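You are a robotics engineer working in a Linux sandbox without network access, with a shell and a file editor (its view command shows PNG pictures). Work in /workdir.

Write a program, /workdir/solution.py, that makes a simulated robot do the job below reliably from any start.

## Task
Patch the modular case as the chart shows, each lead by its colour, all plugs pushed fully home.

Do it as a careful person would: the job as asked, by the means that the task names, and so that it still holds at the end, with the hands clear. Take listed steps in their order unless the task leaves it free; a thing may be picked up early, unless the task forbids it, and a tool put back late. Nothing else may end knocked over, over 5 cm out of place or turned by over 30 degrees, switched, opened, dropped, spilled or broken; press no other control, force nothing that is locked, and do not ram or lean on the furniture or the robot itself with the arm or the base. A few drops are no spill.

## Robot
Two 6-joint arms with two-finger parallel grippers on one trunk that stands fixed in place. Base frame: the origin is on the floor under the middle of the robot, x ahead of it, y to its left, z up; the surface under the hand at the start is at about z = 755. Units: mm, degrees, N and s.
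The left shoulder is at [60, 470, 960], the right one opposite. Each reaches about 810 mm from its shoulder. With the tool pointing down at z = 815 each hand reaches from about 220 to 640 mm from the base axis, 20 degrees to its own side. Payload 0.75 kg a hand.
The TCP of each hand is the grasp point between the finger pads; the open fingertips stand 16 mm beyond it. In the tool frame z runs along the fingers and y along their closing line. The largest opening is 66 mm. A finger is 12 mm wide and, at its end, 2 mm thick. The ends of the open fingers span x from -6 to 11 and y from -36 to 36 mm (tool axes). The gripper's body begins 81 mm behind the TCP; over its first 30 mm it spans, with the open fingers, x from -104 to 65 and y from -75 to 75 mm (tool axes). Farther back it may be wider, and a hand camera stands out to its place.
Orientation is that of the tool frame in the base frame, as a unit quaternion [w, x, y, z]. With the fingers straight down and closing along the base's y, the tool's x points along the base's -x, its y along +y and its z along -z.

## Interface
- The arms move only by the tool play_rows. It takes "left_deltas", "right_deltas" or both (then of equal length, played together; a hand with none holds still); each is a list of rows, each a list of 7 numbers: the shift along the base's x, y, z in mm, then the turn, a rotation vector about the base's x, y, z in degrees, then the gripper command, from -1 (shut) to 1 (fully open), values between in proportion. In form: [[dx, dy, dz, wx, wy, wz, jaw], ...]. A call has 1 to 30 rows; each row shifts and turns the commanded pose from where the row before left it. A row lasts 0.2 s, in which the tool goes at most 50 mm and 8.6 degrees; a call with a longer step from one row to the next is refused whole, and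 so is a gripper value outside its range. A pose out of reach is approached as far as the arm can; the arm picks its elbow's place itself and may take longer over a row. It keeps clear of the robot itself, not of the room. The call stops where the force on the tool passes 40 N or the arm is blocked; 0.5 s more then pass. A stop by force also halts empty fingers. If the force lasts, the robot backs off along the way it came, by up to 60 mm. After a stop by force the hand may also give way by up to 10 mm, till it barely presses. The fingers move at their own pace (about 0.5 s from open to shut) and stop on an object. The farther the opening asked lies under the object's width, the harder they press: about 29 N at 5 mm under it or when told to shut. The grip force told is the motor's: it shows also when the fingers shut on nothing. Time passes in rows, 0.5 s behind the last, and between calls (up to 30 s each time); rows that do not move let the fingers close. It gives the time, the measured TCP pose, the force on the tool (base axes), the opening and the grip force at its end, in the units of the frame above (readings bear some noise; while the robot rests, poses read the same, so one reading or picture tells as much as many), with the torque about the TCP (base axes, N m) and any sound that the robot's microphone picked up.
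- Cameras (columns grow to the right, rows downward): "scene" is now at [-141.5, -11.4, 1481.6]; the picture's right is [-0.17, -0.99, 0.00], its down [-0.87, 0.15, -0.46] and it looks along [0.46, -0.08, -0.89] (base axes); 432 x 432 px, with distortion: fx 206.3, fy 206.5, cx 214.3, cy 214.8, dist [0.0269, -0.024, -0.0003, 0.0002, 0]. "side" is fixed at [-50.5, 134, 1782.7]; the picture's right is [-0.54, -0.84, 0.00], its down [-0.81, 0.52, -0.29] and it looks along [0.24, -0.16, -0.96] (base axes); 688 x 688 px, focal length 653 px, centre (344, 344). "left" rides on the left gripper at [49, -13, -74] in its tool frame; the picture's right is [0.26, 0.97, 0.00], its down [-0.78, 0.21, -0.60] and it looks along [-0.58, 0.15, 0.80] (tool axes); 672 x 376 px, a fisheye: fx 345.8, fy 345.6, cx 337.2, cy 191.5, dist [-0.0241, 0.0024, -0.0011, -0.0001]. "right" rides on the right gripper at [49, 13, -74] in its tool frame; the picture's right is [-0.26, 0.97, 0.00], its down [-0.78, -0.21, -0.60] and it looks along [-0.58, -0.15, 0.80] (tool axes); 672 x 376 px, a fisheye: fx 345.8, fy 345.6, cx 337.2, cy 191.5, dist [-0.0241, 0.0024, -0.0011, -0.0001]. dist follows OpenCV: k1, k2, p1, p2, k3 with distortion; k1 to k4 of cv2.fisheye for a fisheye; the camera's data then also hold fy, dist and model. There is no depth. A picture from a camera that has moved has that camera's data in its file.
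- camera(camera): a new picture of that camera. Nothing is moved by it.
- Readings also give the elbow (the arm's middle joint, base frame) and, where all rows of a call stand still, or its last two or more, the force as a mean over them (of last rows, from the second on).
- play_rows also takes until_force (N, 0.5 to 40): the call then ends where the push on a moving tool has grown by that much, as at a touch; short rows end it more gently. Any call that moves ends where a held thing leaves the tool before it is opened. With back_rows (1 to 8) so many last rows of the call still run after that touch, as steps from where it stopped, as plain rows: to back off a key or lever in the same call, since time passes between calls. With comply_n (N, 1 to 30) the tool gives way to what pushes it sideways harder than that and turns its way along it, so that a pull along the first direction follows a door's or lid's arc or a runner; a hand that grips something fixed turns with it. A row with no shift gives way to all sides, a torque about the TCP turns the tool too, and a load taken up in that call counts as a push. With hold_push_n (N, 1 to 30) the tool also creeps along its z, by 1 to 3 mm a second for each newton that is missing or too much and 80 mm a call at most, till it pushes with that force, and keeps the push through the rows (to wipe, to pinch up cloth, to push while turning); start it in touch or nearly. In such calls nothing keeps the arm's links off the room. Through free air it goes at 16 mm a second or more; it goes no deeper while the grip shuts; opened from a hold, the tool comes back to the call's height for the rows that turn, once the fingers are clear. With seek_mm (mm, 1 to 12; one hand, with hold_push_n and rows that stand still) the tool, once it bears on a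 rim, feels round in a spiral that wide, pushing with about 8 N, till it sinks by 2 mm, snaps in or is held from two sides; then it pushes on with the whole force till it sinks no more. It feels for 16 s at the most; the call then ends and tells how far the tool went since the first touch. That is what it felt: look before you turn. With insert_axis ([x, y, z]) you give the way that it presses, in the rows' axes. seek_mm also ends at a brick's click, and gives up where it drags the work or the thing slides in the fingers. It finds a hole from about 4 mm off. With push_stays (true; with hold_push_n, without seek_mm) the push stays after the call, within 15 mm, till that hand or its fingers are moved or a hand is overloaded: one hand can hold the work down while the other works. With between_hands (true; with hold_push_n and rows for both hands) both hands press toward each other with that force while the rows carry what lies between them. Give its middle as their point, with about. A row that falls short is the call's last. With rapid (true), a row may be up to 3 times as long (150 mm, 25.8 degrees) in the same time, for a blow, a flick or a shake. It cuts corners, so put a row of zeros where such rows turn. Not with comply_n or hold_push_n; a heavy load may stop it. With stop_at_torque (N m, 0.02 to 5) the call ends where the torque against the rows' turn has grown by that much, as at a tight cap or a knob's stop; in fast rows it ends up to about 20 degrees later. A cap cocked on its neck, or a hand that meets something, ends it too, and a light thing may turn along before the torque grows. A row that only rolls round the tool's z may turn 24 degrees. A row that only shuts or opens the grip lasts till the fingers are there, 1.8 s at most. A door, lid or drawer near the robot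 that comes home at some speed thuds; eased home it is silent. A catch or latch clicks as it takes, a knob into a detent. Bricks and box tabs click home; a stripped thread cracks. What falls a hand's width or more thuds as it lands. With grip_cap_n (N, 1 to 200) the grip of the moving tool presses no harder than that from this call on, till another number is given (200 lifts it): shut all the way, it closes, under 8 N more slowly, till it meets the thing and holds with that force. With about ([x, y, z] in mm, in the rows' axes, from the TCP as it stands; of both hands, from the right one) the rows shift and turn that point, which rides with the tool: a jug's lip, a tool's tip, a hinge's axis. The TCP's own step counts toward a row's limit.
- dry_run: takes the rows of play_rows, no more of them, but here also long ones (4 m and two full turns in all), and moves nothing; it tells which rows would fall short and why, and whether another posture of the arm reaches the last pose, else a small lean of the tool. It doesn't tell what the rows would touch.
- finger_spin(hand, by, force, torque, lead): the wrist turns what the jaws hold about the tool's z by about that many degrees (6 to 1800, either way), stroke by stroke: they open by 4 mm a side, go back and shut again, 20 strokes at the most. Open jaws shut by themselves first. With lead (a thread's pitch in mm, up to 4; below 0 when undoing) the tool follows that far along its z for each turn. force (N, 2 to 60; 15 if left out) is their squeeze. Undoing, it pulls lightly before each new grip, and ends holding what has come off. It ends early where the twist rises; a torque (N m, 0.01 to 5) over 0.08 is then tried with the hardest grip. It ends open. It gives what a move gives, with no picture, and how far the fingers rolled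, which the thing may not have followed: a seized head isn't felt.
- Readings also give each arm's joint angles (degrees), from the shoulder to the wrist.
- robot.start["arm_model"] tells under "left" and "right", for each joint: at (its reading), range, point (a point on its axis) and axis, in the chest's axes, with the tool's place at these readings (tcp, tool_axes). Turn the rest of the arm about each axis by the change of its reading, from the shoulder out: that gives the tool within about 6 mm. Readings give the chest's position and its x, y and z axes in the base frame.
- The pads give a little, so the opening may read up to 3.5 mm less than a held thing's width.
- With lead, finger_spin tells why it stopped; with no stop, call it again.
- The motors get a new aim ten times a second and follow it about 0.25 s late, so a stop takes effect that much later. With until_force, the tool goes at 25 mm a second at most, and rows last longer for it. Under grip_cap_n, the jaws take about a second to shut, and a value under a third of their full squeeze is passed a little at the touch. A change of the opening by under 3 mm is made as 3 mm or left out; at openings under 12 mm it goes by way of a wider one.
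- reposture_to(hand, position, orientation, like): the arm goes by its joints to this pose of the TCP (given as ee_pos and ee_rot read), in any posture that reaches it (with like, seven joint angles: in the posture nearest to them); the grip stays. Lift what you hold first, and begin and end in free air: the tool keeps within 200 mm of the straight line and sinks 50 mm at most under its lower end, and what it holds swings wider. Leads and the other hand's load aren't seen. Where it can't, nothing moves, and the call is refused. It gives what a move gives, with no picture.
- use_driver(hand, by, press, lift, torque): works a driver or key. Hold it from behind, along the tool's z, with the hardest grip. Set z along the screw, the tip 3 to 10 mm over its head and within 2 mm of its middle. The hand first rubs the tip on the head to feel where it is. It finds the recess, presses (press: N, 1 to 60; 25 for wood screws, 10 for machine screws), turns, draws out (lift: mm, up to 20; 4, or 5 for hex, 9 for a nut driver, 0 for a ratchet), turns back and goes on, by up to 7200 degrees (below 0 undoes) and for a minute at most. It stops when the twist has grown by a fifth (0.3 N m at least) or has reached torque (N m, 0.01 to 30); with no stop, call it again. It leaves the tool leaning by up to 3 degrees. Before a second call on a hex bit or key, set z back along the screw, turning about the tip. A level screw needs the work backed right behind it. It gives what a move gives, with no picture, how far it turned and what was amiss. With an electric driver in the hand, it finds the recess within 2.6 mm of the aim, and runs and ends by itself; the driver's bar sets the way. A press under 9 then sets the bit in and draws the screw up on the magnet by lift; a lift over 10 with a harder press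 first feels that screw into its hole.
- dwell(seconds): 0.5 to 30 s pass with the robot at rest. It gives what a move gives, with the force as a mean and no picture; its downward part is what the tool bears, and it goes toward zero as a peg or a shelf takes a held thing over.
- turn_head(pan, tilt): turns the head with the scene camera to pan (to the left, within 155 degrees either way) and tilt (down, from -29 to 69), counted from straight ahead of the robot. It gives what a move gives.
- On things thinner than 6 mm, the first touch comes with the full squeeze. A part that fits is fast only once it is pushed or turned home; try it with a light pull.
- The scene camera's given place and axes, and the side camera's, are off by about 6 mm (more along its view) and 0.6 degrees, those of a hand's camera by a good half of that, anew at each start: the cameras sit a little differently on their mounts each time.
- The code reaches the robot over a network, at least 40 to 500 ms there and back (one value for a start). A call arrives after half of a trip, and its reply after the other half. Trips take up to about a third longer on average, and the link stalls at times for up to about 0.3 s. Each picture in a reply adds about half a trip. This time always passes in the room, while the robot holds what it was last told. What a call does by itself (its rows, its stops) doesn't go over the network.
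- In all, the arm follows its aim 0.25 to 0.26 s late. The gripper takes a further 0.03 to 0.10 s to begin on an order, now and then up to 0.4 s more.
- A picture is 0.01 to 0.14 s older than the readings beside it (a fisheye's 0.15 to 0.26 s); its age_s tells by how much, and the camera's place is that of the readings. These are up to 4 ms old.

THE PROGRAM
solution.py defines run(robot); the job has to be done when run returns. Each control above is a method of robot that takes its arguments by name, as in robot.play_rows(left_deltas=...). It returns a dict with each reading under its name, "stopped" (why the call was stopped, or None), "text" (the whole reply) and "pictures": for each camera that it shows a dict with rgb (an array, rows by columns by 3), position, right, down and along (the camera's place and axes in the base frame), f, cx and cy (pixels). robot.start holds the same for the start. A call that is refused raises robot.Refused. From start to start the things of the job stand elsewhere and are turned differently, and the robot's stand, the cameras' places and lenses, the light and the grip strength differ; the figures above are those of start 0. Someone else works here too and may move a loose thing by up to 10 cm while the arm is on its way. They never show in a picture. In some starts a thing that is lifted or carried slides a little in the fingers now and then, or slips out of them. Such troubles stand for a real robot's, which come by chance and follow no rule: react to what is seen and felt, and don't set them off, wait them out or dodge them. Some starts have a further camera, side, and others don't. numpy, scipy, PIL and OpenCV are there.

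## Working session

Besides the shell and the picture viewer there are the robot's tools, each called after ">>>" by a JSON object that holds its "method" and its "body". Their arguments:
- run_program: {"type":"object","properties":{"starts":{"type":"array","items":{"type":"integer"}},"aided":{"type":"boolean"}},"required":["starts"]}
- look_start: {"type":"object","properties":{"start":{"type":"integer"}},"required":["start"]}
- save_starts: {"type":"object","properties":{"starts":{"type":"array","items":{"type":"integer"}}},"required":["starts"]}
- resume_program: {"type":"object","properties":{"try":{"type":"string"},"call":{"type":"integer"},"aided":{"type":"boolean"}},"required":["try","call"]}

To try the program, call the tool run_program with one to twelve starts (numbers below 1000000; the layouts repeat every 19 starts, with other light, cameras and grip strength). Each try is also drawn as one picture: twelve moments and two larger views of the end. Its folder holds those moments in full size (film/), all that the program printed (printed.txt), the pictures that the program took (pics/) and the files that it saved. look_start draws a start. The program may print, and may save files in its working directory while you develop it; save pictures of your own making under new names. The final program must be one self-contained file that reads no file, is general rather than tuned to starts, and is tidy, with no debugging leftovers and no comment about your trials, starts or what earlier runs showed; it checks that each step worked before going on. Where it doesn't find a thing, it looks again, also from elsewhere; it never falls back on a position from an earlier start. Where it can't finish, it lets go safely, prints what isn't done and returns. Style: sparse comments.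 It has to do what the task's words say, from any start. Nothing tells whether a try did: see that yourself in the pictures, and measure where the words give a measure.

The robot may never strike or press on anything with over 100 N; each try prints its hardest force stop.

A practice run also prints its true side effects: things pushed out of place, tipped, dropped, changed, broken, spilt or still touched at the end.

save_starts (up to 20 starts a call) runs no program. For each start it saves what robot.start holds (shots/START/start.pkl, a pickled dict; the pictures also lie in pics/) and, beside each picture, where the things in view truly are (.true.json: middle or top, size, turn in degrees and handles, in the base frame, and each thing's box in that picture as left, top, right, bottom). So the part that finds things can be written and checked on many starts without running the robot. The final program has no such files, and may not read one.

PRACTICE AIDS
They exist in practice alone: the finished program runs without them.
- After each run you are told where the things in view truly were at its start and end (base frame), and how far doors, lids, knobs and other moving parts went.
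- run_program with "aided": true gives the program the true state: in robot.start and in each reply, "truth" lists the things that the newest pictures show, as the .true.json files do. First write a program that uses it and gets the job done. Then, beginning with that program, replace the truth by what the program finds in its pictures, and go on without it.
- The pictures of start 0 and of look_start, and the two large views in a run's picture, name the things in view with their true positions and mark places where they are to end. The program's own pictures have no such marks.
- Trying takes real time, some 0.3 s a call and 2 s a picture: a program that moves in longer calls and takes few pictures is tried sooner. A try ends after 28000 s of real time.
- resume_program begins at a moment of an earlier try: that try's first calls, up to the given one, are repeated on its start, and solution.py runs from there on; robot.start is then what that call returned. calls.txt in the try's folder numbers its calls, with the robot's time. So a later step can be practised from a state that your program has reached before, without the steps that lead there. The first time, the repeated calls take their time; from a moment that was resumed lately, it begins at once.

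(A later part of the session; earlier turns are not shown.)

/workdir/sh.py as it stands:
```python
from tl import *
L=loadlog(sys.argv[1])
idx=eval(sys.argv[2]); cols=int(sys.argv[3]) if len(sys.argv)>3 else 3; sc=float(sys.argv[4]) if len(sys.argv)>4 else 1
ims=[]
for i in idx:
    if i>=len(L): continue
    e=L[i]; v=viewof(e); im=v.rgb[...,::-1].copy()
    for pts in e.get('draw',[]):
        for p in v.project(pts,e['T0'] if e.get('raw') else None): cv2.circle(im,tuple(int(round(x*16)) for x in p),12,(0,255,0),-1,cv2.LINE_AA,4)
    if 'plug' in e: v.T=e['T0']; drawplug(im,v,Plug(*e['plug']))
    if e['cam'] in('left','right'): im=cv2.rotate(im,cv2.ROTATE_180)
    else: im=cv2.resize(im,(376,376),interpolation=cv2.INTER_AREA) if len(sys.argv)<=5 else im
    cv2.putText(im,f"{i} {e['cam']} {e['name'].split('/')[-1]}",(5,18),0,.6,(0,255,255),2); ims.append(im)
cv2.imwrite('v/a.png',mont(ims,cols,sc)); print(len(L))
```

```bash
cd /workdir && cut -c1-200 runs/040_start2098/out.txt; python3 sh.py 040_start2098 "[3,4,5,6,7,8,9,10,11,12,13,14]" 3 0.85
```

```text
#2 t=1010 p0 held l 0.67 n1 slant 21.0 c=[ 3.8  0.8 10.9] tip=[19.9  0.5 52.9] (own 0.67 alone 0.67 21.0 0.0) w=12.7 | T z=943 err=[-3.9 -0.6 -0.9] tilt 5.1/5
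#3 t=1010 p1 held r 0.64 n1 slant 24.3 c=[ 1.8  0.2 14.1] tip=[20.2  1.9 55.1] (own 0.64 alone 0.64 24.3 0.0) w=12.7 | T z=944 err=[-3.8 -0.2  0.3] tilt 3.1/3 dir 1.6
#3 t=1010 p1 state orange ['l', 'r'] []
#10 t=1010 p1 insert left (0, 3) -100 13.503042099790495 True
#13 t=1017 p2 held l 0.62 n2 slant 20.8 c=[ 4.   0.7 10.4] tip=[20.   0.5 52.5] (own 0.56 alone 0.57 20.9 0.2) w=12.7 | T z=893 err=[-2.9  1.3 -0.4] tilt 1.5/1 dir 1.5
#13 t=1017 p2 panel 8 [ 0.1 -0.1 -0.2]
#16 t=1020 p3 held l 0.60 n3 slant 21.0 c=[ 4.   0.8 10.5] tip=[20.1  0.5 52.5] (own 0.56 alone 0.56 21.3 0.4) w=12.7 | T z=874 err=[-2.   0.9 -0.7] tilt 0.3/0 dir 0.3
#16 t=1020 p3 panel 0 [-0.  0. -0.]
#19 t=1023 p4 held l 0.59 n4 slant 21.1 c=[ 4.   0.8 10.6] tip=[20.1  0.5 52.6] (own 0.58 alone 0.59 22.0 0.5) w=12.7 | T z=853 err=[-2.2  0.9 -0.9] tilt 0.1/1 dir 0.1
#19 t=1023 p4 panel 0 [-0.  0. -0.]
#19 t=1023 p4 brush 16
#27 t=1032 p5 held l 0.58 n4 slant 21.5 c=[ 3.8  0.8 10.9] tip=[20.3  0.6 52.8] (own 0.60 alone 0.61 22.1 0.4) w=12.7 | T z=852 err=[-2.4  1.1 -0.6] tilt 0.4/1 dir 2.1
#27 t=1032 p5 panel 0 [-0.  0. -0.]
#27 t=1032 p5 brush 24
#35 t=1043 p6 held l 0.60 n4 slant 21.6 c=[ 3.7  0.8 11.1] tip=[20.3  0.5 52.9] (own 0.64 alone 0.64 21.3 0.2) w=12.7 | T z=855 err=[-2.   0.5 -0.5] tilt 0.2/1 dir 1.8
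#35 t=1043 p6 panel 0 [-0.  0. -0.]
#44 t=1051 p7 held l 0.59 n4 slant 21.6 c=[ 3.6  0.8 11.1] tip=[20.2  0.5 53. ] (own 0.55 alone 0.55 20.8 0.5) w=12.7 | T z=842 err=[-2.2  0.5 -1.5] tilt 0.8/2 dir 1.1
#44 t=1051 p7 entered [ 0.8 -2.2 -1.4]
orange lead: the pin did not go into its jack
#44 t=1051 p7 state orange ['l', 'r'] []
#49 t=1059 p9 case [-0.1  0.2  1.1  0.   0.3  0. ]
#50 t=1059 p10 held l 0.61 n4 slant 21.3 c=[ 3.8  0.8 11. ] tip=[20.1  0.5 52.9] (own 0.64 alone 0.64 21.0 0.4) w=12.7 | T z=959 err=[-3.9 -0.4 -1.2] tilt 6.4/7
#51 t=1059 p11 held r 0.63 n2 slant 24.4 c=[ 1.7  0.  14.2] tip=[20.3  1.1 55.2] (own 0.66 alone 0.67 25.0 0.4) w=12.7 | T z=927 err=[-4.3  0.7  0.4] tilt 0.7/0 dir 0.7
#58 t=1059 p11 insert left (0, 3) -100 13.403908138902835 True
#61 t=1067 p12 held l 0.62 n4 slant 21.2 c=[ 3.8  0.8 10.9] tip=[20.1  0.5 52.9] (own 0.65 alone 0.65 21.2 0.1) w=12.7 | T z=900 err=[-2.9  1.2 -0.8] tilt 1.9/1 dir 1.9
#61 t=1067 p12 panel 10 [-0.2  0.4 -0.1]
#64 t=1070 p13 held l 0.62 n4 slant 21.0 c=[ 3.8  0.8 10.9] tip=[19.9  0.6 52.9] (own 0.64 alone 0.64 20.9 0.2) w=12.7 | T z=877 err=[-2.6  0.8 -0.9] tilt 0.3/1 dir 1.4
#64 t=1070 p13 panel 9 [-0.1 -0.1 -0.1]
#67 t=1073 p14 held l 0.64 n4 slant 21.2 c=[ 3.8  0.8 11.1] tip=[20.   0.4 53. ] (own 0.63 alone 0.63 21.0 0.2) w=12.7 | T z=849 err=[-3.   0.3 -0.6] tilt 0.5/1 dir 0.5
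#67 t=1073 p14 panel 0 [-0. -0. -0.]
#74 t=1081 p14 push 6 2 [ 0.1  0.7 -9.1] [-1.5  8.8  2.1] 
#75 t=1082 p14 push 12 2 [ -0.    0.6 -11.4] [-0.4  4.1  6.1] 
#77 t=1083 p15 held l 0.59 n4 slant 21.0 c=[ 3.7  0.8 11.1] tip=[19.8  0.5 53.1] (own 0.45 alone 0.50 19.4 1.7) w=12.7 | T z=832 err=[-2.7  0.6 -1.4] tilt 0.1/2 dir 2.4
#77 t=1083 p15 entered [ -0.    0.3 -11.4]
#78 t=1085 p15 push 14 5 [ -0.   -0.1 -15.3] [ 1.6 -4.6  7.8] 
#79 t=1086 p15 push 18 5 [ -0.   -0.1 -18.9] [-0.8  1.2  8.2] 
#80 t=1087 p15 push 22 5 [ -0.   -0.2 -18.9] [-2.1  5.   9.3] 
#81 t=1088 p15 push 22 8 [  0.3  -0.3 -20.4] [-2.9 12.2 12.9] 
#82 t=1089 p15 push 23 11 [  0.2  -0.7 -25.3] [  5.1 -13.6  17.2] 
#83 t=1090 p15 push 28 11 [  0.3  -0.7 -27.1] [  5.6 -14.7  18.8] 
#88 t=1095 p16 panel 0 [-0.  0. -0.]
#88 t=1095 p16 standing [0.47 c=[ 234.4 -129.3  824.9] ax=[-0.0, 0.01, -1.0]] | T z=816 err=[-2.7  0.8 -1.1] tilt 0.5/1 dir 2.2 [ -0.2  -0.2 -27.2]
#91 t=1100 p16 neck 6.0 [ 0.2 -1.3  0.3 -0.3 -0.2  0.3]
   >>#92 ['heard: snap']
#92 t=1101 p16 push 27 8 [ -0.3  -0.5 -28. ] [  4.8 -15.2  17. ] heard: snap
#97 t=1106 p17 panel 8 [ 0.2  0.1 -0.3]
#97 t=1106 p17 standing [0.42 c=[ 234.6 -129.   820.8] ax=[0.0, 0.02, -1.0]] | T z=812 err=[-2.3  1.1 -1.2] tilt 1.0/1 dir 2.7 [  0.4   0.4 -31.3]
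#99 t=1111 p17 state orange ['r'] [(0, 3)]
#100 t=1111 p17 insert right (0, 7) 10 17.906231660680334 True
#103 t=1115 p18 held r 0.63 n3 slant 25.2 c=[ 1.3 -0.  15. ] tip=[20.4  1.  55.7] (own 0.64 alone 0.66 26.2 1.0) w=12.7 | T z=906 err=[-2.3  2.4  0.8] tilt 1.9/2 dir 2.0
#103 t=1115 p18 panel 18 [-0.5  0.3  0.2]
#106 t=1118 p19 held r 0.59 n4 slant 25.6 c=[ 0.9 -0.1 15.6] tip=[20.3  0.9 56.2] (own 0.51 alone 0.56 27.7 1.1) w=12.7 | T z=873 err=[-1.7  2.3  0.2] tilt 0.3/1 dir 0.3
#106 t=1118 p19 panel 19 [-0.2  0.2 -0. ]
#109 t=1121 p20 held r 0.61 n4 slant 26.2 c=[ 0.5 -0.2 16.2] tip=[20.3  0.6 56.6] (own 0.59 alone 0.60 26.4 0.2) w=12.7 | T z=851 err=[-1.8  2.3 -0.2] tilt 0.5/0 dir 0.5
#109 t=1121 p20 panel 22 [-0.8  0.3  0.1]
#116 t=1129 p20 push 8 2 [ 0.5  0.3 -7.7] [0.2 4.7 6.3] 
#117 t=1130 p20 push 11 2 [  0.1   0.1 -11.2] [-0.8 -1.3  6.9] 
#119 t=1131 p21 held r 0.58 n4 slant 26.5 c=[ 0.2 -0.3 16.6] tip=[20.3  0.5 56.9] (own 0.52 alone 0.60 21.8 2.4) w=12.7 | T z=831 err=[-1.4  1.6 -0.3] tilt 0.3/1 dir 2.0
#119 t=1131 p21 entered [  0.   -0.1 -11.6]
#120 t=1133 p21 push 15 5 [  0.4   0.1 -14.9] [ 1.8  2.1 10.1] 
#121 t=1134 p21 push 18 5 [  0.7  -0.  -17.6] [-1.4  3.  11. ] 
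#122 t=1135 p21 push 21 5 [  1.1   0.4 -19.2] [-1.6  0.1 16.4] 
#123 t=1136 p21 push 22 8 [  1.4   0.7 -20. ] [-0.7 -0.8 20.3] 
#124 t=1137 p21 push 23 11 [  1.2   0.5 -20.5] [ 3.   0.  16.9] 
#129 t=1143 p22 panel 26 [-1.   0.3 -0.4]
#129 t=1143 p22 standing [0.62 c=[ 235.2 -288.9  832.1] ax=[0.0, 0.0, -1.0]] | T z=823 err=[-0.8  1.2 -0.9] tilt 0.3/1 dir 2.2 [  0.1   0.  -20. ]
#133 t=1148 p22 neck 5.2 [ 1.1  1.2  3.5  0.8 -0.5  0.4]
#134 t=1149 p22 push 16 8 [  2.7   2.3 -14. ] [ -1.5 -10.3  22.1] 
#135 t=1150 p22 push 17 11 [  1.4   1.2 -16.9] [-0.4  1.6 21.3] 
#136 t=1151 p22 push 20 11 [  1.4   1.1 -18.8] [ 1.3  0.4 24.7] 
#137 t=1152 p22 push 22 14 [  1.4   0.8 -20.5] [ 3.6  0.8 26.3] 
   >>#138 ['heard: snap']
#138 t=1153 p22 push 24 17 [  1.3   0.8 -23. ] [ 7.3  3.9 28.3] heard: snap
#143 t=1159 p23 panel 25 [-0.9  0.3 -0.4]
#143 t=1159 p23 standing [0.58 c=[ 234.9 -288.9  823.7] ax=[0.02, 0.0, -1.0]] | T z=814 err=[-0.9  1.1 -0.3] tilt 1.2/1 dir 1.2 [  0.5  -0.1 -28.4]
#145 t=1163 p23 done orange [('red', [45, 94, 104], 161), ('white', [29, 63, 94], 142), ('green', [-15, 31, 57], 81), ('blue', [36, -76, 85], 119), ('orange', [-23, -66, 100], 152), ('purple', [25, 7,
#150 t=1169 p25 panel 22 [-0.1  0.2 -0.4]
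#153 t=1173 p26 panel 28 [-0.1  0.1 -0.3]
#158 t=1182 p27 panel 34 [-0.8  0.1 -0.4]
#161 t=1186 p28 panel 36 [-0.3 -0.   0.1]
#164 t=1190 p29 panel 37 [-0.6 -0.1  0.1]
#166 t=1195 p29 review F0:0.61/31 F1:0.61/32 F2:0.53/31 F3:0.58/31 F5:0.59/31 F7:0.59/32 B0:0.56/31 B2:0.61/31 B3:0.49/31 B5:0.56/31 B6:0.57/31 B7:0.56/31
UNDONE []
ok
30
```

View /workdir/v/a.png

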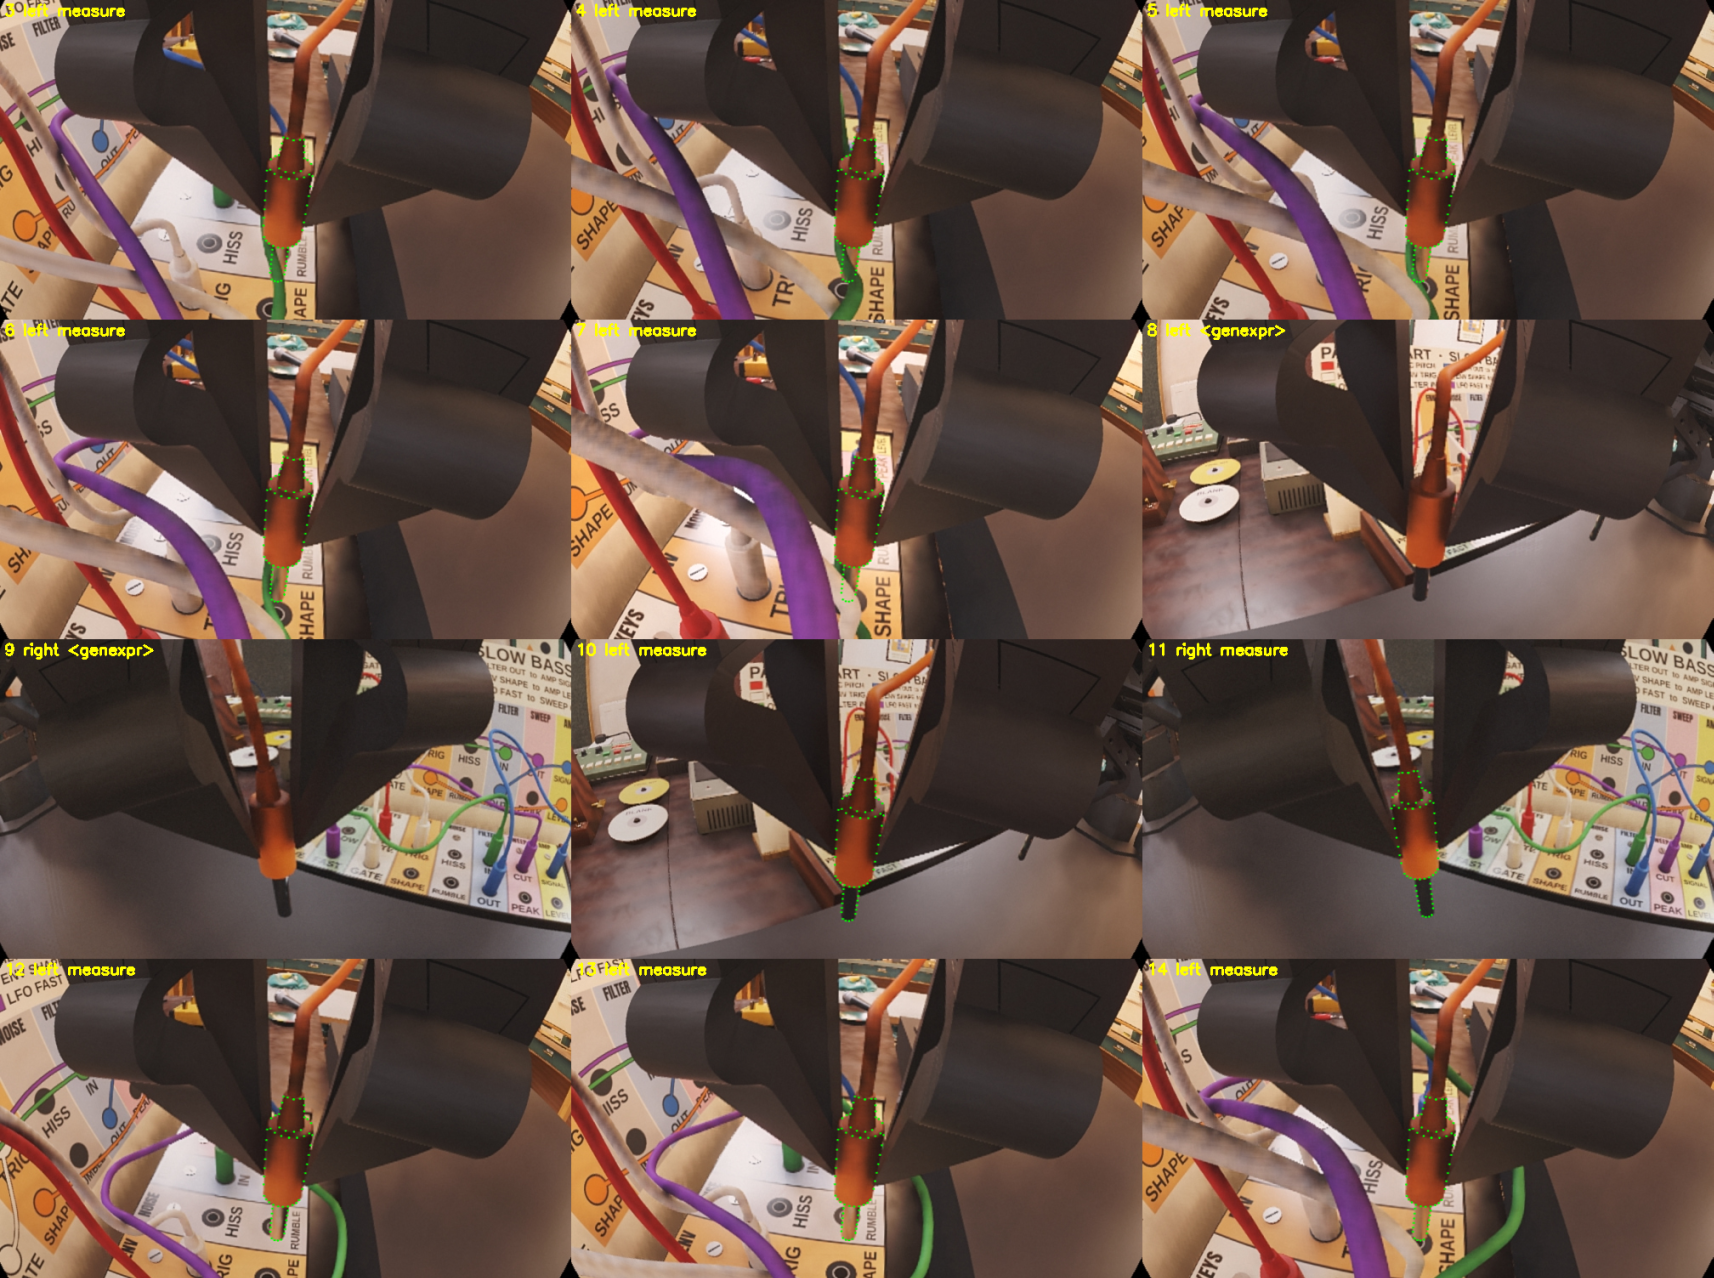

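```bash
cd /workdir && ls && wc -l src/* && cat src/g_job.py
```

```text
an2.py
ba0.pkl
ba0.py
cal.pkl
calviews.pkl
cl.py
dev.py
dev2.py
devlib.py
dots.pkl
e1.py
e10.py
e11.py
e12.py
e13.py
e14.py
e15.py
e16.py
e17.py
e18.py
e19.py
e2.py
e20.py
e21.py
e22.py
e23.py
e24.py
e3.py
e4.py
e5.py
e6.py
e7.py
e8.py
e9.py
expo.py
final.sh
geo.py
good_025.py
hang.pkl
held.py
lastpics.py
mk.sh
mkck.py
mkplan.py
mont.py
o.sh
pics
plot.py
rings.pkl
rl.py
rp.py
runs
sh.py
shots
sol_033.py
solution.py
src
src_016
src_022
src_024
src_025
src_032
src_033
st2098.pkl
start0
sum.sh
t1.py
t10.py
t11.py
t12.py
t13.py
t14.py
t15.py
t16.py
t17.py
t18.py
t19.py
t2.py
t20.py
t21.py
t22.py
t23.py
t24.py
t25.py
t26.py
t27.py
t28.py
t29.py
t3.py
t30.py
t31.py
t32.py
t33.py
t34.py
t35.py
t36.py
t37.py
t38.py
t39.py
t4.py
t40.py
t41.py
t42.py
t43.py
t44.py
t5.py
t50.py
t51.py
t52.py
t53.py
t54.py
t55.py
t56.py
t57.py
t58.py
t59.py
t6.py
t60.py
t61.py
t62.py
t63.py
t64.py
t65.py
t66.py
t67.py
t68.npy
t68.py
t69.py
t7.py
t8.py
t9.py
tints.pkl
tl.py
tline.py
v
  186 src/a_base.py
  190 src/b_panel.py
  281 src/c_arm.py
  260 src/d_plug.py
   59 src/e_chart.py
   78 src/f_site.py
  832 src/g_job.py
    4 src/z_run.py
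 1890 total


PICK_TILT = -25.0
SLANTS = (25.0, 33.0, 41.0)  # of a plug in the fingers; the more, the farther the arm reaches with it
HANG_HEIGHT, CARRY_HEIGHT = 1165.0, 70.0
HANG_AZIMUTHS = (80, 80, 35, 130)
PLUMB = 9.0  # a hanging plug that leans less than this is taken as upright
HOME_DEPTH, PARKED_DEPTH = 30.0, 16.0
GOOD_GRIP = held_guess(SLANTS[0])
ON_SHOULDER = held_guess(SLANTS[0], 9.8, 31.1)  # a plug with the fingertips on the top of its body
PAD = np.array([0.0, 0.0, 12.0])
HOLDING_WIDTH = 10.5
# Looks at the panel, as the left arm takes them: azimuth, tilt, offset from the middle, height.
VANTAGES = ((0, -5, 0, 220), (0, -20, 80, 190), (0, 15, 60, 190), (-70, 28, 30, 160), (-80, 0, 0, 170),
            (-80, -20, 60, 180), (-45, -10, 60, 190), (45, -25, 80, 170), (90, -25, 90, 170))


def gripping(R, point):
    return pose(R, point - R @ PAD)


def watching(R, point, height):
    """The tool's pose with its camera so high over a point, which it sees past the fingertips."""
    sight = R @ unit([-0.42, 0, 0.9])
    return pose(R, point + sight * height / sight[2] - R @ [49, 0, -74])


def over(mouth, height, plug, azimuth):
    """The tool's pose with its plug upright and the tip so high over a jack."""
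    R = facing(azimuth, slant_of(plug))
    R = turn(np.degrees(np.cross(R @ plug.axis, -UP))) @ R
    return pose(R, mouth + UP * height - R @ plug.tip)


def behind(mouth, azimuth, distance):
    """The tool's pose so far back from where it holds a seated plug."""
    T = over(mouth, -HOME_DEPTH, GOOD_GRIP, azimuth)
    return shifted(T, -T[:3, 2] * distance)


def taking(plug, R, side, back=0.0, aside=0.0):
    """The tool's pose at a hanging plug, or so far short of it; set off to a side, it lets the cord pass the hand's body."""
    ahead = unit(np.cross(R[:, 1], UP))
    across = np.cross(ahead, UP) * (13 * side + aside * (side or 1))
    return shifted(gripping(R, plug.centre - 3 * plug.axis), ahead * (2.7 - back) + across)


def patching_order(marked):
    """Hands that come from the front tip loops backward: none should then lie over a jack that is still to be plugged."""
    def covered(order):
        return sum(row * (min(c for _, c in marked[first]) <= col <= max(c for _, c in marked[first]))
                   for first, later in itertools.combinations(order, 2) for row, col in marked[later])
    return min(itertools.permutations(marked), key=covered)


class Job:
    def __init__(self, robot):
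        self.rig = Rig(robot)
        self.arms = self.rig.arms
        self.marked, self.loose, self.held, self.sights = {}, {}, {}, {}
        self.snapped, self.home, self.case_checked = set(), set(), False
        self.panel = self.site = self.calibration = self.colour = self.turns = None

    # Getting to know the place

    def withdraw(self, *arms):
        self.rig.move({arm: pose(facing(-arm.sign * 40, 10), [230, arm.sign * 330, 1050]) for arm in arms})

    def find_case(self):
        for head in (None, (0, 60), (25, 55), (-25, 55), (0, 45)):
            if head:
                self.rig.act("turn_head", pan=head[0], tilt=head[1])
            score, T = find_case(self.rig.picture("scene"), DESK_HEIGHT + CASE_HEIGHT)
            self.note("far", score)
            if score > 0.62:
                return T
        raise Setback("the case was not found")

    def panel_vantage(self, arm, azimuth, tilt, y, height):
        """A pose close to the one described that the arm reaches and from which it sees enough jacks."""
        jacks, hidden = apply(self.panel.T, list(JACKS.values())), finger_mask(arm.lens)
        for lean, aside in itertools.product((0, 12, 24), range(y, y + 120, 20)):
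            R = turn([-arm.sign * lean, 0, 0]) @ facing(arm.sign * azimuth, tilt)
            T = watching(R, self.site.at(5, arm.sign * aside, 0), height)
            T[2, 3] = max(T[2, 3], self.panel.T[2, 3] + 80)
            pixels = arm.lens.project(jacks, T @ arm.mount)
            seen = arm.lens.inside(pixels, 15) & (arm.lens.sample(pixels[None], hidden)[0] == 0)
            if seen.sum() >= 8 and self.site.merit(arm, T, FULL_OPENING) > 6:
                return T
        return None

    def calibrate(self, arm, views):
        """Shows the panel to the arm's camera from many postures; gives how many views were of use."""
        used, unused = 0, []
        for vantage in VANTAGES:
            T = self.panel_vantage(arm, *vantage)
            if T is None:
                continue
            self.rig.move({arm: T})
            views.append(self.rig.look(arm))
            if self.panel.register(views[-1]) and self.calibration.add(views[-1]):
                used += 1
            else:
                unused.append(views[-1])
        for view in views:
            self.calibration.predict(view)
        self.panel.learn([view for view in views if self.panel.register(view)])
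        for view in unused:
            self.calibration.predict(view)
            found = self.panel.register(view) or self.panel.locate(view, 8 if used else 28) >= 10
            used += found and self.calibration.add(view)
        for view in views:
            self.calibration.predict(view)
        arm.cast = self.panel.cast([view for view in views if view.arm is arm])
        self.note("calibrated", arm.side, used, len(unused), len(views), arm.bias)
        return used

    def study_chart(self, views):
        """Reads the chart, looking at it again from nearer until it agrees with itself and with the leads at hand."""
        for tilt in (30, 40, None):
            for view in views:
                self.calibration.predict(view)
            self.site.chart, marked = read_chart(views, self.panel.T)
            self.marked = {colour: keys for colour, keys in marked.items() if len(keys) == 2}
            at_hand = {colour for colour, plugs in self.loose.items() if len(plugs) >= 2}
            self.note("chart", marked, at_hand)
            if tilt is None or self.marked == marked and at_hand <= marked.keys():
                return
            for arm in self.arms:
                T = pose(facing(-arm.sign * 25, tilt), self.site.at(-30, arm.sign * (3 * tilt - 30), 120))
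                if self.site.merit(arm, T, FULL_OPENING) > 0:
                    self.rig.move({arm: T})
                    views.append(self.rig.look(arm))
                    self.withdraw(arm)

    def prepare(self):
        self.withdraw(*self.arms)
        self.panel = Panel(self.find_case())
        self.site, self.calibration = Site(self.panel), Calibration(self.panel, self.arms)
        views, self.loose = [], {}
        for arm in sorted(self.arms, key=lambda arm: norm(arm.chain.shoulder - self.panel.T[:3, 3])):
            if self.calibrate(arm, views) < 4:
                raise Setback("the panel was not seen well enough")
            self.survey(arm, PALETTE, *next(self.lookouts(arm)))
        self.study_chart(views)
        if not self.marked:
            raise Setback("the chart could not be read")

    def follow_case(self, view):
        """Finds the panel in a view, wherever it is, and takes note if the case has moved."""
        view.T, view.slack = view.expected, (15.0, 4.0)
        if not (self.panel.locate(view) or self.panel.register(view)):
            return False
        self.calibration.predict(known := copy.copy(view))
        self.note("case", gap(view.T, known.T))
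        if self.calibration.add(view):
            return True
        self.calibration.loosen(known.T @ inv(view.T) @ self.panel.T)
        return bool(self.panel.locate(known)) and self.calibration.add(known)

    def check_case(self):
        """Makes sure of where the case is, by a free hand's camera if there is one."""
        free = [arm for arm in self.arms if arm not in self.held]
        for _ in range(2):
            for arm in free:
                arm.opening, found = FULL_OPENING, False
                for azimuth, tilt, y in ((-30, 10, 40), (-60, 0, 60), (0, -5, 80)):
                    T = self.panel_vantage(arm, azimuth, tilt, y + 70 * len(self.held), 260)
                    if not found and T is not None:
                        self.rig.move({arm: T})
                        found = self.follow_case(self.rig.look(arm))
                self.withdraw(arm)
                if found:
                    return True
            if not free:
                self.meet(azimuth=45)
                if any(self.follow_case(self.rig.look(arm)) for arm in self.arms):
                    return True
            self.calibration.loosen(self.find_case())
        return False

    # Picking a plug up

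    def lookouts(self, arm):
        """Poses from which an arm looks for leads, with the place that each shows; the likeliest comes first."""
        site, s = self.site, arm.sign
        yield pose(facing(s * 90, PICK_TILT), site.at(50, s * 310, 125)), site.at(45, s * 280, 0)
        spots = [site.at(x, s * y, 0) for x, y in ((-20, 370), (130, 370), (110, 240), (-40, 220), (-20, 70))]
        for spot in spots + [np.array([120.0, s * y, 0]) for y in (60, 220)]:
            spot[2] = site.level_at(spot)
            poses = [watching(facing(s * azimuth, -15), spot, 230) for azimuth in (-70, -20, 90, 40)]
            T = next((T for T in poses if site.merit(arm, T, FULL_OPENING) > 10 and site.passable(arm, T)), None)
            if T is not None:
                yield T, spot

    def survey(self, arm, colours, T, spot, leeway=0.0):
        """Notes the plugs that lie around a place."""
        arm.opening = FULL_OPENING
        self.rig.move({arm: T})
        view = self.rig.look(arm)
        self.withdraw(arm)
        levels = {self.site.level_at(spot + [x, y, 0]) for x in (-90, 0, 90) for y in (-60, 0, 60)}
        for colour, level in itertools.product(colours, levels):
            found = lying_plugs(view, colour, level, spot, 200, leeway)
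            self.loose.setdefault(colour, []).extend(p for p in found if self.site.level_at(p.centre) == level)

    def pick_pose(self, plug, lean, height=0.0):
        """A positive lean takes the hand's body away from the robot."""
        R = turn(plug.axis * np.copysign(1, plug.axis[1]) * lean) @ facing(bearing(plug.axis) + 180, PICK_TILT)
        return gripping(R, plug.centre - 2 * plug.axis + UP * height)

    def leans(self, arm, plug):
        """How much room there is to take a lying plug, for each lean that leaves any."""
        rooms = {lean: min(self.site.merit(arm, self.pick_pose(plug, lean, height), 28) for height in (0, 65))
                 for lean in (0, 8, 16, 24, -8, -16, -24)}
        return {lean: room for lean, room in rooms.items() if room > 0.5}

    def picks(self, colour):
        """The ends of the likeliest lead of a colour that can be taken, each with an arm; the easiest comes first."""
        def merit(plug):
            return plug.score - max(norm(plug.centre - self.panel.T[:3, 3]) - 330, 0) / 600

        plugs = [plug for plug in self.loose.get(colour, []) if merit(plug) > 0.37]
        best = max(plugs, key=merit, default=None)
        ends = [p for p in plugs if norm(p.centre - best.centre) < 300 and merit(p) > merit(best) - 0.1]
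        options = [(arm, p, leans) for p in ends for arm in self.arms if (leans := self.leans(arm, p))]
        return sorted(options, key=lambda option: -option[2].get(0, 0) - option[1].score)

    def search(self, colour):
        for count in (1, None):
            for arm in self.arms:
                for lookout in itertools.islice(self.lookouts(arm), count):
                    self.loose[colour] = []
                    self.survey(arm, [colour], *lookout, leeway=0.15)
                    if self.picks(colour):
                        return
        raise Setback("the lead was not found where a hand can take it")

    def hover(self, colour):
        """Brings a hand over an end of the lead; gives the arm, the plug and the lean that clears the robot's body."""
        if not self.picks(colour):
            self.search(colour)
        options = self.picks(colour)
        del self.loose[colour]
        for arm, plug, leans in options:
            least = min(leans, key=abs)
            T, arm.opening = self.pick_pose(plug, least, 130), 28
            if not self.site.passable(arm, T):
                continue
            self.rig.move({arm: T})
            for lean, allowed in [*((lean, 0) for lean in leans), (least, 5)]:
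                if self.rig.shortfall(arm, self.pick_pose(plug, lean, allowed - 5)) <= allowed:
                    return arm, plug, lean
            self.withdraw(arm)
        raise Setback("the lead lies where no hand gets at it")

    def fetch(self, colour):
        rig, (arm, plug, lean) = self.rig, self.hover(colour)
        level = self.site.level_at(plug.centre)
        for height, reach in ((60, 25), (22, 15)):
            rig.settle(arm, self.pick_pose(plug, lean, height), within=4)
            found = lying_plugs(rig.look(arm), colour, level, plug.centre, reach, SHADE)
            found = [p for p in found if angle(p.axis, plug.axis) < 40]
            if not found:
                raise Setback("the plug is no longer where it was seen")
            plug = found[0]
        self.note("lying", arm, colour, plug, lean)
        for height in (9, 4, 1.5, 0):
            rig.move({arm: self.pick_pose(plug, lean, height)}, speed=8)
        self.grip(arm, plug)
        rig.move({arm: self.pick_pose(plug, lean, 45)}, speed=15)
        self.measure(arm)

    def grip(self, arm, plug):
        self.rig.jaws(arm, 0)
        if arm.width < HOLDING_WIDTH:
            raise Setback("the fingers missed the plug")
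        self.held[arm], self.sights[arm] = plug.moved(inv(arm.T)), []

    def release(self, arm):
        self.held.pop(arm, None)
        self.rig.jaws(arm, 26)

    def measure(self, arm, place=3.0, degrees=6.0, doubt=0.05):
< truncated lines 430-657 >
...t snapped home."""
        rig, rig.heard = self.rig, ""

        def depth():
            return mouth[2] - apply(arm.T, plug.tip)[2]

        def aim_at(deep, push):
            return rig.follow({arm: [over(mouth, -deep, plug, azimuth)] * 2}, free=False, push=push)

        with contextlib.suppress(Setback):
            while force <= hardest and depth() < deepest and "snap" not in rig.heard:
                before = depth()
                if not aim_at(before + 3, force):
                    break
                self.note("push", round(before + 3), force, apply(arm.T, plug.tip) - mouth, arm.force, rig.heard)
                force += 3 * (depth() - before < 2)
            if deepest >= PARKED_DEPTH:
                aim_at(depth(), 0)
        return "snap" in rig.heard

    def brush_aside(self, arm, mouth, azimuth, sweep):
        """Pushes cords off a jack with the pin, so that the plug's body won't pinch them."""
        self.note("brush", sweep)
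        for off, height in ((0, 5), (0, 3), (sweep, 3), (-sweep, 3), (0, 4)):
            self.rig.move({arm: over(mouth + off * self.panel.T[:3, 0], height, self.held[arm], azimuth)}, speed=5)

    def enter(self, arm, key, azimuth):
        """Brings the pin into a jack; gives where the jack is by the arm's readings."""
        rig = self.rig

        def lower(height, **options):
            rig.move({arm: over(mouth, height, self.held[arm], azimuth)}, **options)
            return apply(arm.T, self.held[arm].tip) - mouth

        view = self.measure(arm, 2, 4)
        mouth = self.sight_jack(view, key)
        seen = mouth is not None or self.follow_case(view)
        mouth = self.panel.jack(key) if mouth is None else mouth
        for height, sweep in ((30, 0), (10, 16), (10, 24), (10, 0)):
            lower(height, speed=12)
            view = self.measure(arm, 2, 3, doubt=0.12)
            if (nearer := self.sight_jack(view, key)) is not None:
                mouth, seen = nearer, True
            if sweep:
                if not crossed(view, self.panel.jack(key), self.site.seated.values()):
                    break
                self.brush_aside(arm, mouth, azimuth, sweep)
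        if not (seen or self.case_checked):
            raise Setback("the panel is not seen where it was")
        for height in (6, 3, 2, 1.5, 1, 1):
            if norm(lower(height)[:2]) < 0.6 and height < 4:
                break
        if lower(-6, speed=3, free=False)[2] < -1.5:
            self.push(arm, self.held[arm], mouth, azimuth, 11, 2, 5)
        self.measure(arm, 2, 3, doubt=0.12)
        miss = apply(arm.T, self.held[arm].tip) - mouth
        self.note("entered", miss)
        if miss[2] > -7 or norm(miss[:2]) > 4:
            raise Setback("the pin did not go into its jack")
        return mouth

    def insert(self, arm, key):
        """Puts the held plug into a jack, and presses it home if it belongs there and this arm can."""
        rig, jack, other = self.rig, self.panel.jack(key), self.rig.other(arm)
        home = key in self.marked[self.colour] and self.ease(arm, key, GOOD_GRIP) > 2
        azimuth, tip = self.azimuth_for(arm, key, home), apply(arm.T, self.held[arm].tip) - jack
        self.note("insert", arm.side, key, azimuth, self.ease(arm, key), home)
        height = CARRY_HEIGHT if norm(tip[:2]) > 65 else np.clip(tip[2], 30, CARRY_HEIGHT)
        if tip[2] < height - 15 and other not in self.held:
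            rig.shift(arm, UP * (height - tip[2]), speed=15)
        goals = {arm: over(jack, height, self.held[arm], azimuth)}
        if other in self.held:
            goals[other] = pose(facing(-other.sign * 65, 26), [self.panel.T[0, 3] - 125, jack[1] + other.sign * 150, 915])
        rig.move(goals, speed=20)
        mouth = self.enter(arm, key, azimuth)
        plug, self.site.seated[key] = self.held.pop(arm), self.colour
        if self.push(arm, plug, mouth, azimuth, *((HOME_DEPTH + 5, 5, 11) if home else (PARKED_DEPTH, 2, 5))):
            self.snapped.add(key)
        self.release(arm)
        if home:
            rig.move({arm: behind(mouth, azimuth, 50)}, speed=10)
            self.press_home(arm, key, azimuth)
        else:
            rig.shift(arm, -arm.T[:3, 2] * 40, speed=10)
        self.leave(arm)

    def leave(self, arm):
        self.rig.shift(arm, -arm.T[:3, 2] * 130, speed=20)
        self.withdraw(arm)

    # Plugs that stand in jacks

    def visit(self, arm, key):
        """Brings the open fingers from the front to just behind the plug in a jack; gives the azimuth."""
        azimuth, arm.opening = self.azimuth_for(arm, key), 26
        T = behind(self.panel.jack(key), azimuth, 50)
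        front = -unit(T[:3, 2] * [1, 1, 0]) * 60
        self.rig.move({arm: shifted(T, front + UP * 140)})
        self.rig.move({arm: shifted(T, front + UP * 25)}, speed=20)
        self.rig.move({arm: T}, speed=12)
        return azimuth

    def inspect(self, arm, key, depth):
        """Where a jack is by the arm's readings, and how deep its plug is seen to sit (None: not seen)."""
        view, jack, colour = self.rig.look(arm), self.panel.jack(key), self.site.seated[key]
        mouth = self.sight_jack(view, key)
        plug = standing_plug(view, colour, jack, depth)
        self.note("standing", arm, colour, plug, plug.tip - jack)
        if mouth is None:
            if plug.score < FOUND and not self.case_checked:
                raise Setback("the panel is not seen where it was")
            mouth = np.r_[plug.centre[:2], jack[2]] if plug.score > FOUND else jack
        return mouth, (jack[2] - plug.tip[2] if plug.score > FOUND else None)

    def forget(self, key):
        self.site.seated.pop(key, None)
        self.snapped.discard(key)
        self.home.discard(key)

    def press_home(self, arm, key, azimuth):
        """Presses on the plug's shoulder, with the fingers shut round its neck, until it is heard and seen to be home."""
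        rig = self.rig
        for presses in range(4):
            mouth, depth = self.inspect(arm, key, 26)
            if depth is not None and depth < HOME_DEPTH - 3:
                self.snapped.discard(key)
            if key in self.snapped or presses == 3 and (depth or 0) > HOME_DEPTH - 1.5:
                self.home.add(key)
                return
            if presses == 3:
                raise Setback("the plug did not go home")
            T = over(mouth, 3 - (depth or PARKED_DEPTH + 4), ON_SHOULDER, azimuth)
            rig.move({arm: shifted(T, UP * 5)}, speed=8)
            rig.settle(arm, T, speed=8, tries=2)
            rig.jaws(arm, 0)
            self.note("neck", arm.width, gap(arm.T, T))
            if arm.width < 0.5:
                self.forget(key)
                raise Setback("the plug is not in its jack")
            if self.push(arm, ON_SHOULDER, mouth, azimuth, HOME_DEPTH + 8, 8, 29):
                self.snapped.add(key)
            self.release(arm)
            rig.move({arm: behind(mouth, azimuth, 50)}, speed=10)

    def unplug(self, arm, key):
        rig, azimuth = self.rig, self.visit(arm, key)
        expected = HOME_DEPTH if key in self.snapped else PARKED_DEPTH
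        mouth, depth = self.inspect(arm, key, expected)
        T = over(mouth, -(depth or expected), GOOD_GRIP, azimuth)
        for back in (10, 3, 0):
            rig.move({arm: shifted(T, -T[:3, 2] * back)}, speed=8)
        if depth is None:
            self.forget(key)
        self.grip(arm, GOOD_GRIP.moved(T))
        plug = self.held.pop(arm)
        if (depth or expected) > HOME_DEPTH - 6:
            self.work_loose(arm, key, mouth, azimuth)
            T = over(mouth, apply(arm.T, GOOD_GRIP.tip)[2] - mouth[2], GOOD_GRIP, azimuth)
        for lift in (8, 16, 26):
            rig.move({arm: shifted(T, UP * lift)}, speed=5, free=False)
        self.forget(key)
        self.held[arm] = plug
        rig.move({arm: over(mouth, 30, GOOD_GRIP, azimuth)}, speed=10)
        self.measure(arm)

    def work_loose(self, arm, key, mouth, azimuth):
        """Draws a plug out of its jack's spring, twisting it to and fro so that it doesn't bind."""
        self.snapped.discard(key)
        self.home.discard(key)
        for stroke in range(16):
            height = apply(arm.T, GOOD_GRIP.tip)[2] - mouth[2]
            if height > -12:
                return
            T = over(mouth, height + 1, GOOD_GRIP, azimuth + 10 * (-1) ** stroke)
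            self.rig.move({arm: T}, free=False, push=-6 - 1.2 * stroke)
            self.note("pull", stroke, apply(arm.T, GOOD_GRIP.tip) - mouth, arm.force)
        raise Setback("the plug does not come out of its jack")

    def review(self):
        """Looks along the panel from the front; a plug that is not seen to be home no longer counts as such."""
        seen = {}
        for arm, columns in zip(self.arms, ((0.5, 2), (6.5, 5, 3.5))):
            arm.opening = FULL_OPENING
            for column in columns:
                spot = self.site.at(-30, 140 - 40 * column, 0)
                poses = [behind(spot, -arm.sign * azimuth, 110) for azimuth in (20, 35, 50, 70)]
                T = next((T for T in poses if self.site.merit(arm, T, FULL_OPENING) > 4), None)
                if T is None:
                    continue
                self.rig.move({arm: T})
                view = self.rig.look(arm)
                self.sight_jack(view, (0, 0))
                for key in self.home:
                    if abs(key[1] - column) < 2.6:
                        plug = standing_plug(view, self.site.seated[key], self.panel.jack(key), 27)
                        seen[key] = best_of([plug, seen.get(key, plug)])
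            self.leave(arm)
        self.note("review", {key: (round(p.score, 2), round(self.panel.T[2, 3] - p.tip[2], 1)) for key, p in sorted(seen.items())})
        self.home = {key for key, plug in seen.items() if plug.score > FOUND and self.site.local(plug.tip)[2] < 3 - HOME_DEPTH}

    # One lead

    def placed(self):
        return [key for key, colour in self.site.seated.items() if colour == self.colour]

    def handiest(self, keys):
        """The arm that best reaches these jacks, with the lead's loop ahead of it rather than under it."""
        middle = np.mean([JACKS[key][1] for key in self.marked[self.colour]])
        return max(self.arms, key=lambda arm: min(*(self.ease(arm, key, GOOD_GRIP) for key in keys), 6)
                   + np.sign(arm.sign * (JACKS[keys[0]][1] - middle)))

    def ill_held(self, arm):
        plug = self.held[arm]
        return plug.score < 0.4 or not 8 < slant_of(plug) < 50 or not 4 < plug.centre[2] < 23

    def advance(self, keys):
        """Takes the next step for the lead in hand, by where its two ends are."""
        placed = self.placed()
        parked = [key for key in placed if key not in keys]
        todo = sorted((key for key in keys if key not in placed), key=lambda key: key[1])
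        holders = [arm for arm in self.arms if arm in self.held]
        loose = 2 - len(holders) - len(placed)
        if loose == 2:
            self.fetch(self.colour)
        elif loose == 1 and holders:
            self.pivot(holders[0])
            self.hang(holders[0])
            self.take_hanging(self.rig.other(holders[0]))
        elif loose == 1:
            self.unplug(self.handiest(placed), placed[0])
        elif len(holders) == 2 and any(map(self.ill_held, holders)):
            self.put_down(max(holders, key=self.ill_held))
            raise Setback("a plug sat badly in the fingers")
        elif holders:
            if len(holders) < len(todo):
                todo = [max(todo, key=lambda key: (self.ease(holders[0], key) > 2, norm(JACKS[key] - JACKS[parked[0]])))]
            arm, key = min(zip(holders, todo), key=lambda plan: self.ease(*plan))
            self.insert(arm, self.berth(arm, key, [self.held[arm]])[0])
        elif parked:
            self.unplug(self.handiest(parked[:1] + todo[:1]), parked[0])
        else:
            key = next(key for key in keys if key not in self.home)
            arm = self.handiest([key])
            self.press_home(arm, key, self.visit(arm, key))
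            self.leave(arm)

    def recover(self):
        """Gets the hands into free air, and finds out what they still hold and where the case is."""
        rig = self.rig
        for arm in self.arms:
            if arm.load.any():
                rig.move({arm: arm.T}, free=False)
            if arm not in self.held or arm.width < HOLDING_WIDTH:
                self.release(arm)
            rise = self.panel.T[2, 3] + CARRY_HEIGHT + 55 - arm.T[2, 3]
            if rise > 10:
                rig.shift(arm, UP * rise, speed=10)
        for arm in self.arms:
            if arm not in self.held:
                self.withdraw(arm)
        self.case_checked = self.check_case()
        for arm in list(self.held):
            try:
                self.measure(arm, 4, 8)
            except Setback:
                self.put_down(arm)

    def patch(self, colour):
        self.colour, keys, setbacks, shaken = colour, self.marked[colour], 0, False
        self.turns = itertools.cycle(HANG_AZIMUTHS)
        for _ in range(40):
            if self.home.issuperset(keys) or setbacks > 7:
                break
            self.note("state", colour, keys)
            try:
                if shaken:
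                    self.recover()
                self.advance(keys)
                shaken = self.case_checked = False
            except Setback as setback:
                print(f"{colour} lead: {setback}")
                setbacks, shaken = setbacks + 1, True
        if shaken or self.held:
            self.let_go()
        self.note("done", colour)

    def let_go(self):
        for arm in self.arms:
            with contextlib.suppress(Setback):
                if arm in self.held:
                    self.put_down(arm)
                else:
                    self.release(arm)
                    self.leave(arm)
        self.held.clear()

    def undone(self):
        return [colour for colour in patching_order(self.marked) if not self.home.issuperset(self.marked[colour])]

    def patch_all(self):
        for colour in self.undone():
            self.patch(colour)

    def attempt(self, step, tries=1):
        for _ in range(tries):
            try:
                step()
                return True
            except (Setback, ArithmeticError, LookupError, ValueError) as trouble:
                print(f"{step.__name__}: {trouble}")
                self.let_go()
        return False

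    def work(self):
        if not self.attempt(self.prepare, tries=3):
            return "Not done: the case or its chart could not be made out; nothing is patched."
        for step in (self.patch_all, self.review, self.patch_all):
            self.attempt(step)
        if self.undone():
            return f"Not done: the {', '.join(self.undone())} lead is not seen to be home."
        return f"Patched and seen to be home: {', '.join(self.marked)}."
```

```bash
cd /workdir && cat e24.py mk.sh final.sh sum.sh; cat src/z_run.py
```

```text
_Job=Job
def Job(spy):
    S=pickle.load(open('/workdir/st2098.pkl','rb')); spy.start=S['start']; j=_Job(spy); rig=j.rig
    j.panel=Panel(S['T']); j.panel.patches=S['patches']; j.site=Site(j.panel); j.site.chart=S['chart']; j.marked=S['marked']
    rig.act('dwell',seconds=.5)
    for a,(bias,mount,cast) in zip(j.arms,S['arms']): a.bias,a.mount,a.cast,a.aim,a.opening=bias,mount,cast,a.q.copy(),0; j.held[a]=GOOD_GRIP; j.sights[a]=[]
    j.calibration=Calibration(j.panel,j.arms); j.calibration.x[6:12]=j.arms[0].bias; j.calibration.x[18:24]=j.arms[1].bias; j.calibration.P*=.01
    j.site.seated={k:c for c in j.marked for k in j.marked[c] if c!='orange'}; j.home=set(j.site.seated); j.snapped=set(j.home); return j
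def checkpoint(j): pass
def main(j):
    DEV['colour']='orange'; DEV['limit']=1500
    for a in j.arms: j.measure(a,4,8)
    j.patch('orange'); j.review()
    print('UNDONE',j.undone())
#!/bin/bash
cat src/[a-y]_*.py "$@" > solution.py
#!/bin/bash
cat src/[a-y]_*.py src/z_run.py | grep -v '^ *self\.note(' > solution.py
python3 -c "import ast;ast.parse(open('solution.py').read())" && grep -c "note" solution.py; wc -l solution.py; md5sum solution.py
#!/bin/bash
# sum.sh RUN : setbacks and faults
for d in runs/$1_start*; do r=${d#runs/}; echo "== $r"; ./o.sh $r "FAULT|lead:|UNDONE|>>.*(stopped|pop)|Error|way None" 400 | sed -E "s/\['(heard: pop', ')?stopped in row [0-9]+ \((\w+) hand\): the (force|arm).*/STOP \2 \3/; s/ lead: the robot stopped.*/ (stop)/; s/^#([0-9]+) t=[0-9]+ p[0-9]+ way None/noway/" | cut -c1-70 | uniq -c | sed 's/^ *1 //; s/^ *//' | paste -sd'|'; done


def run(robot):
    print(Job(robot).work())
```

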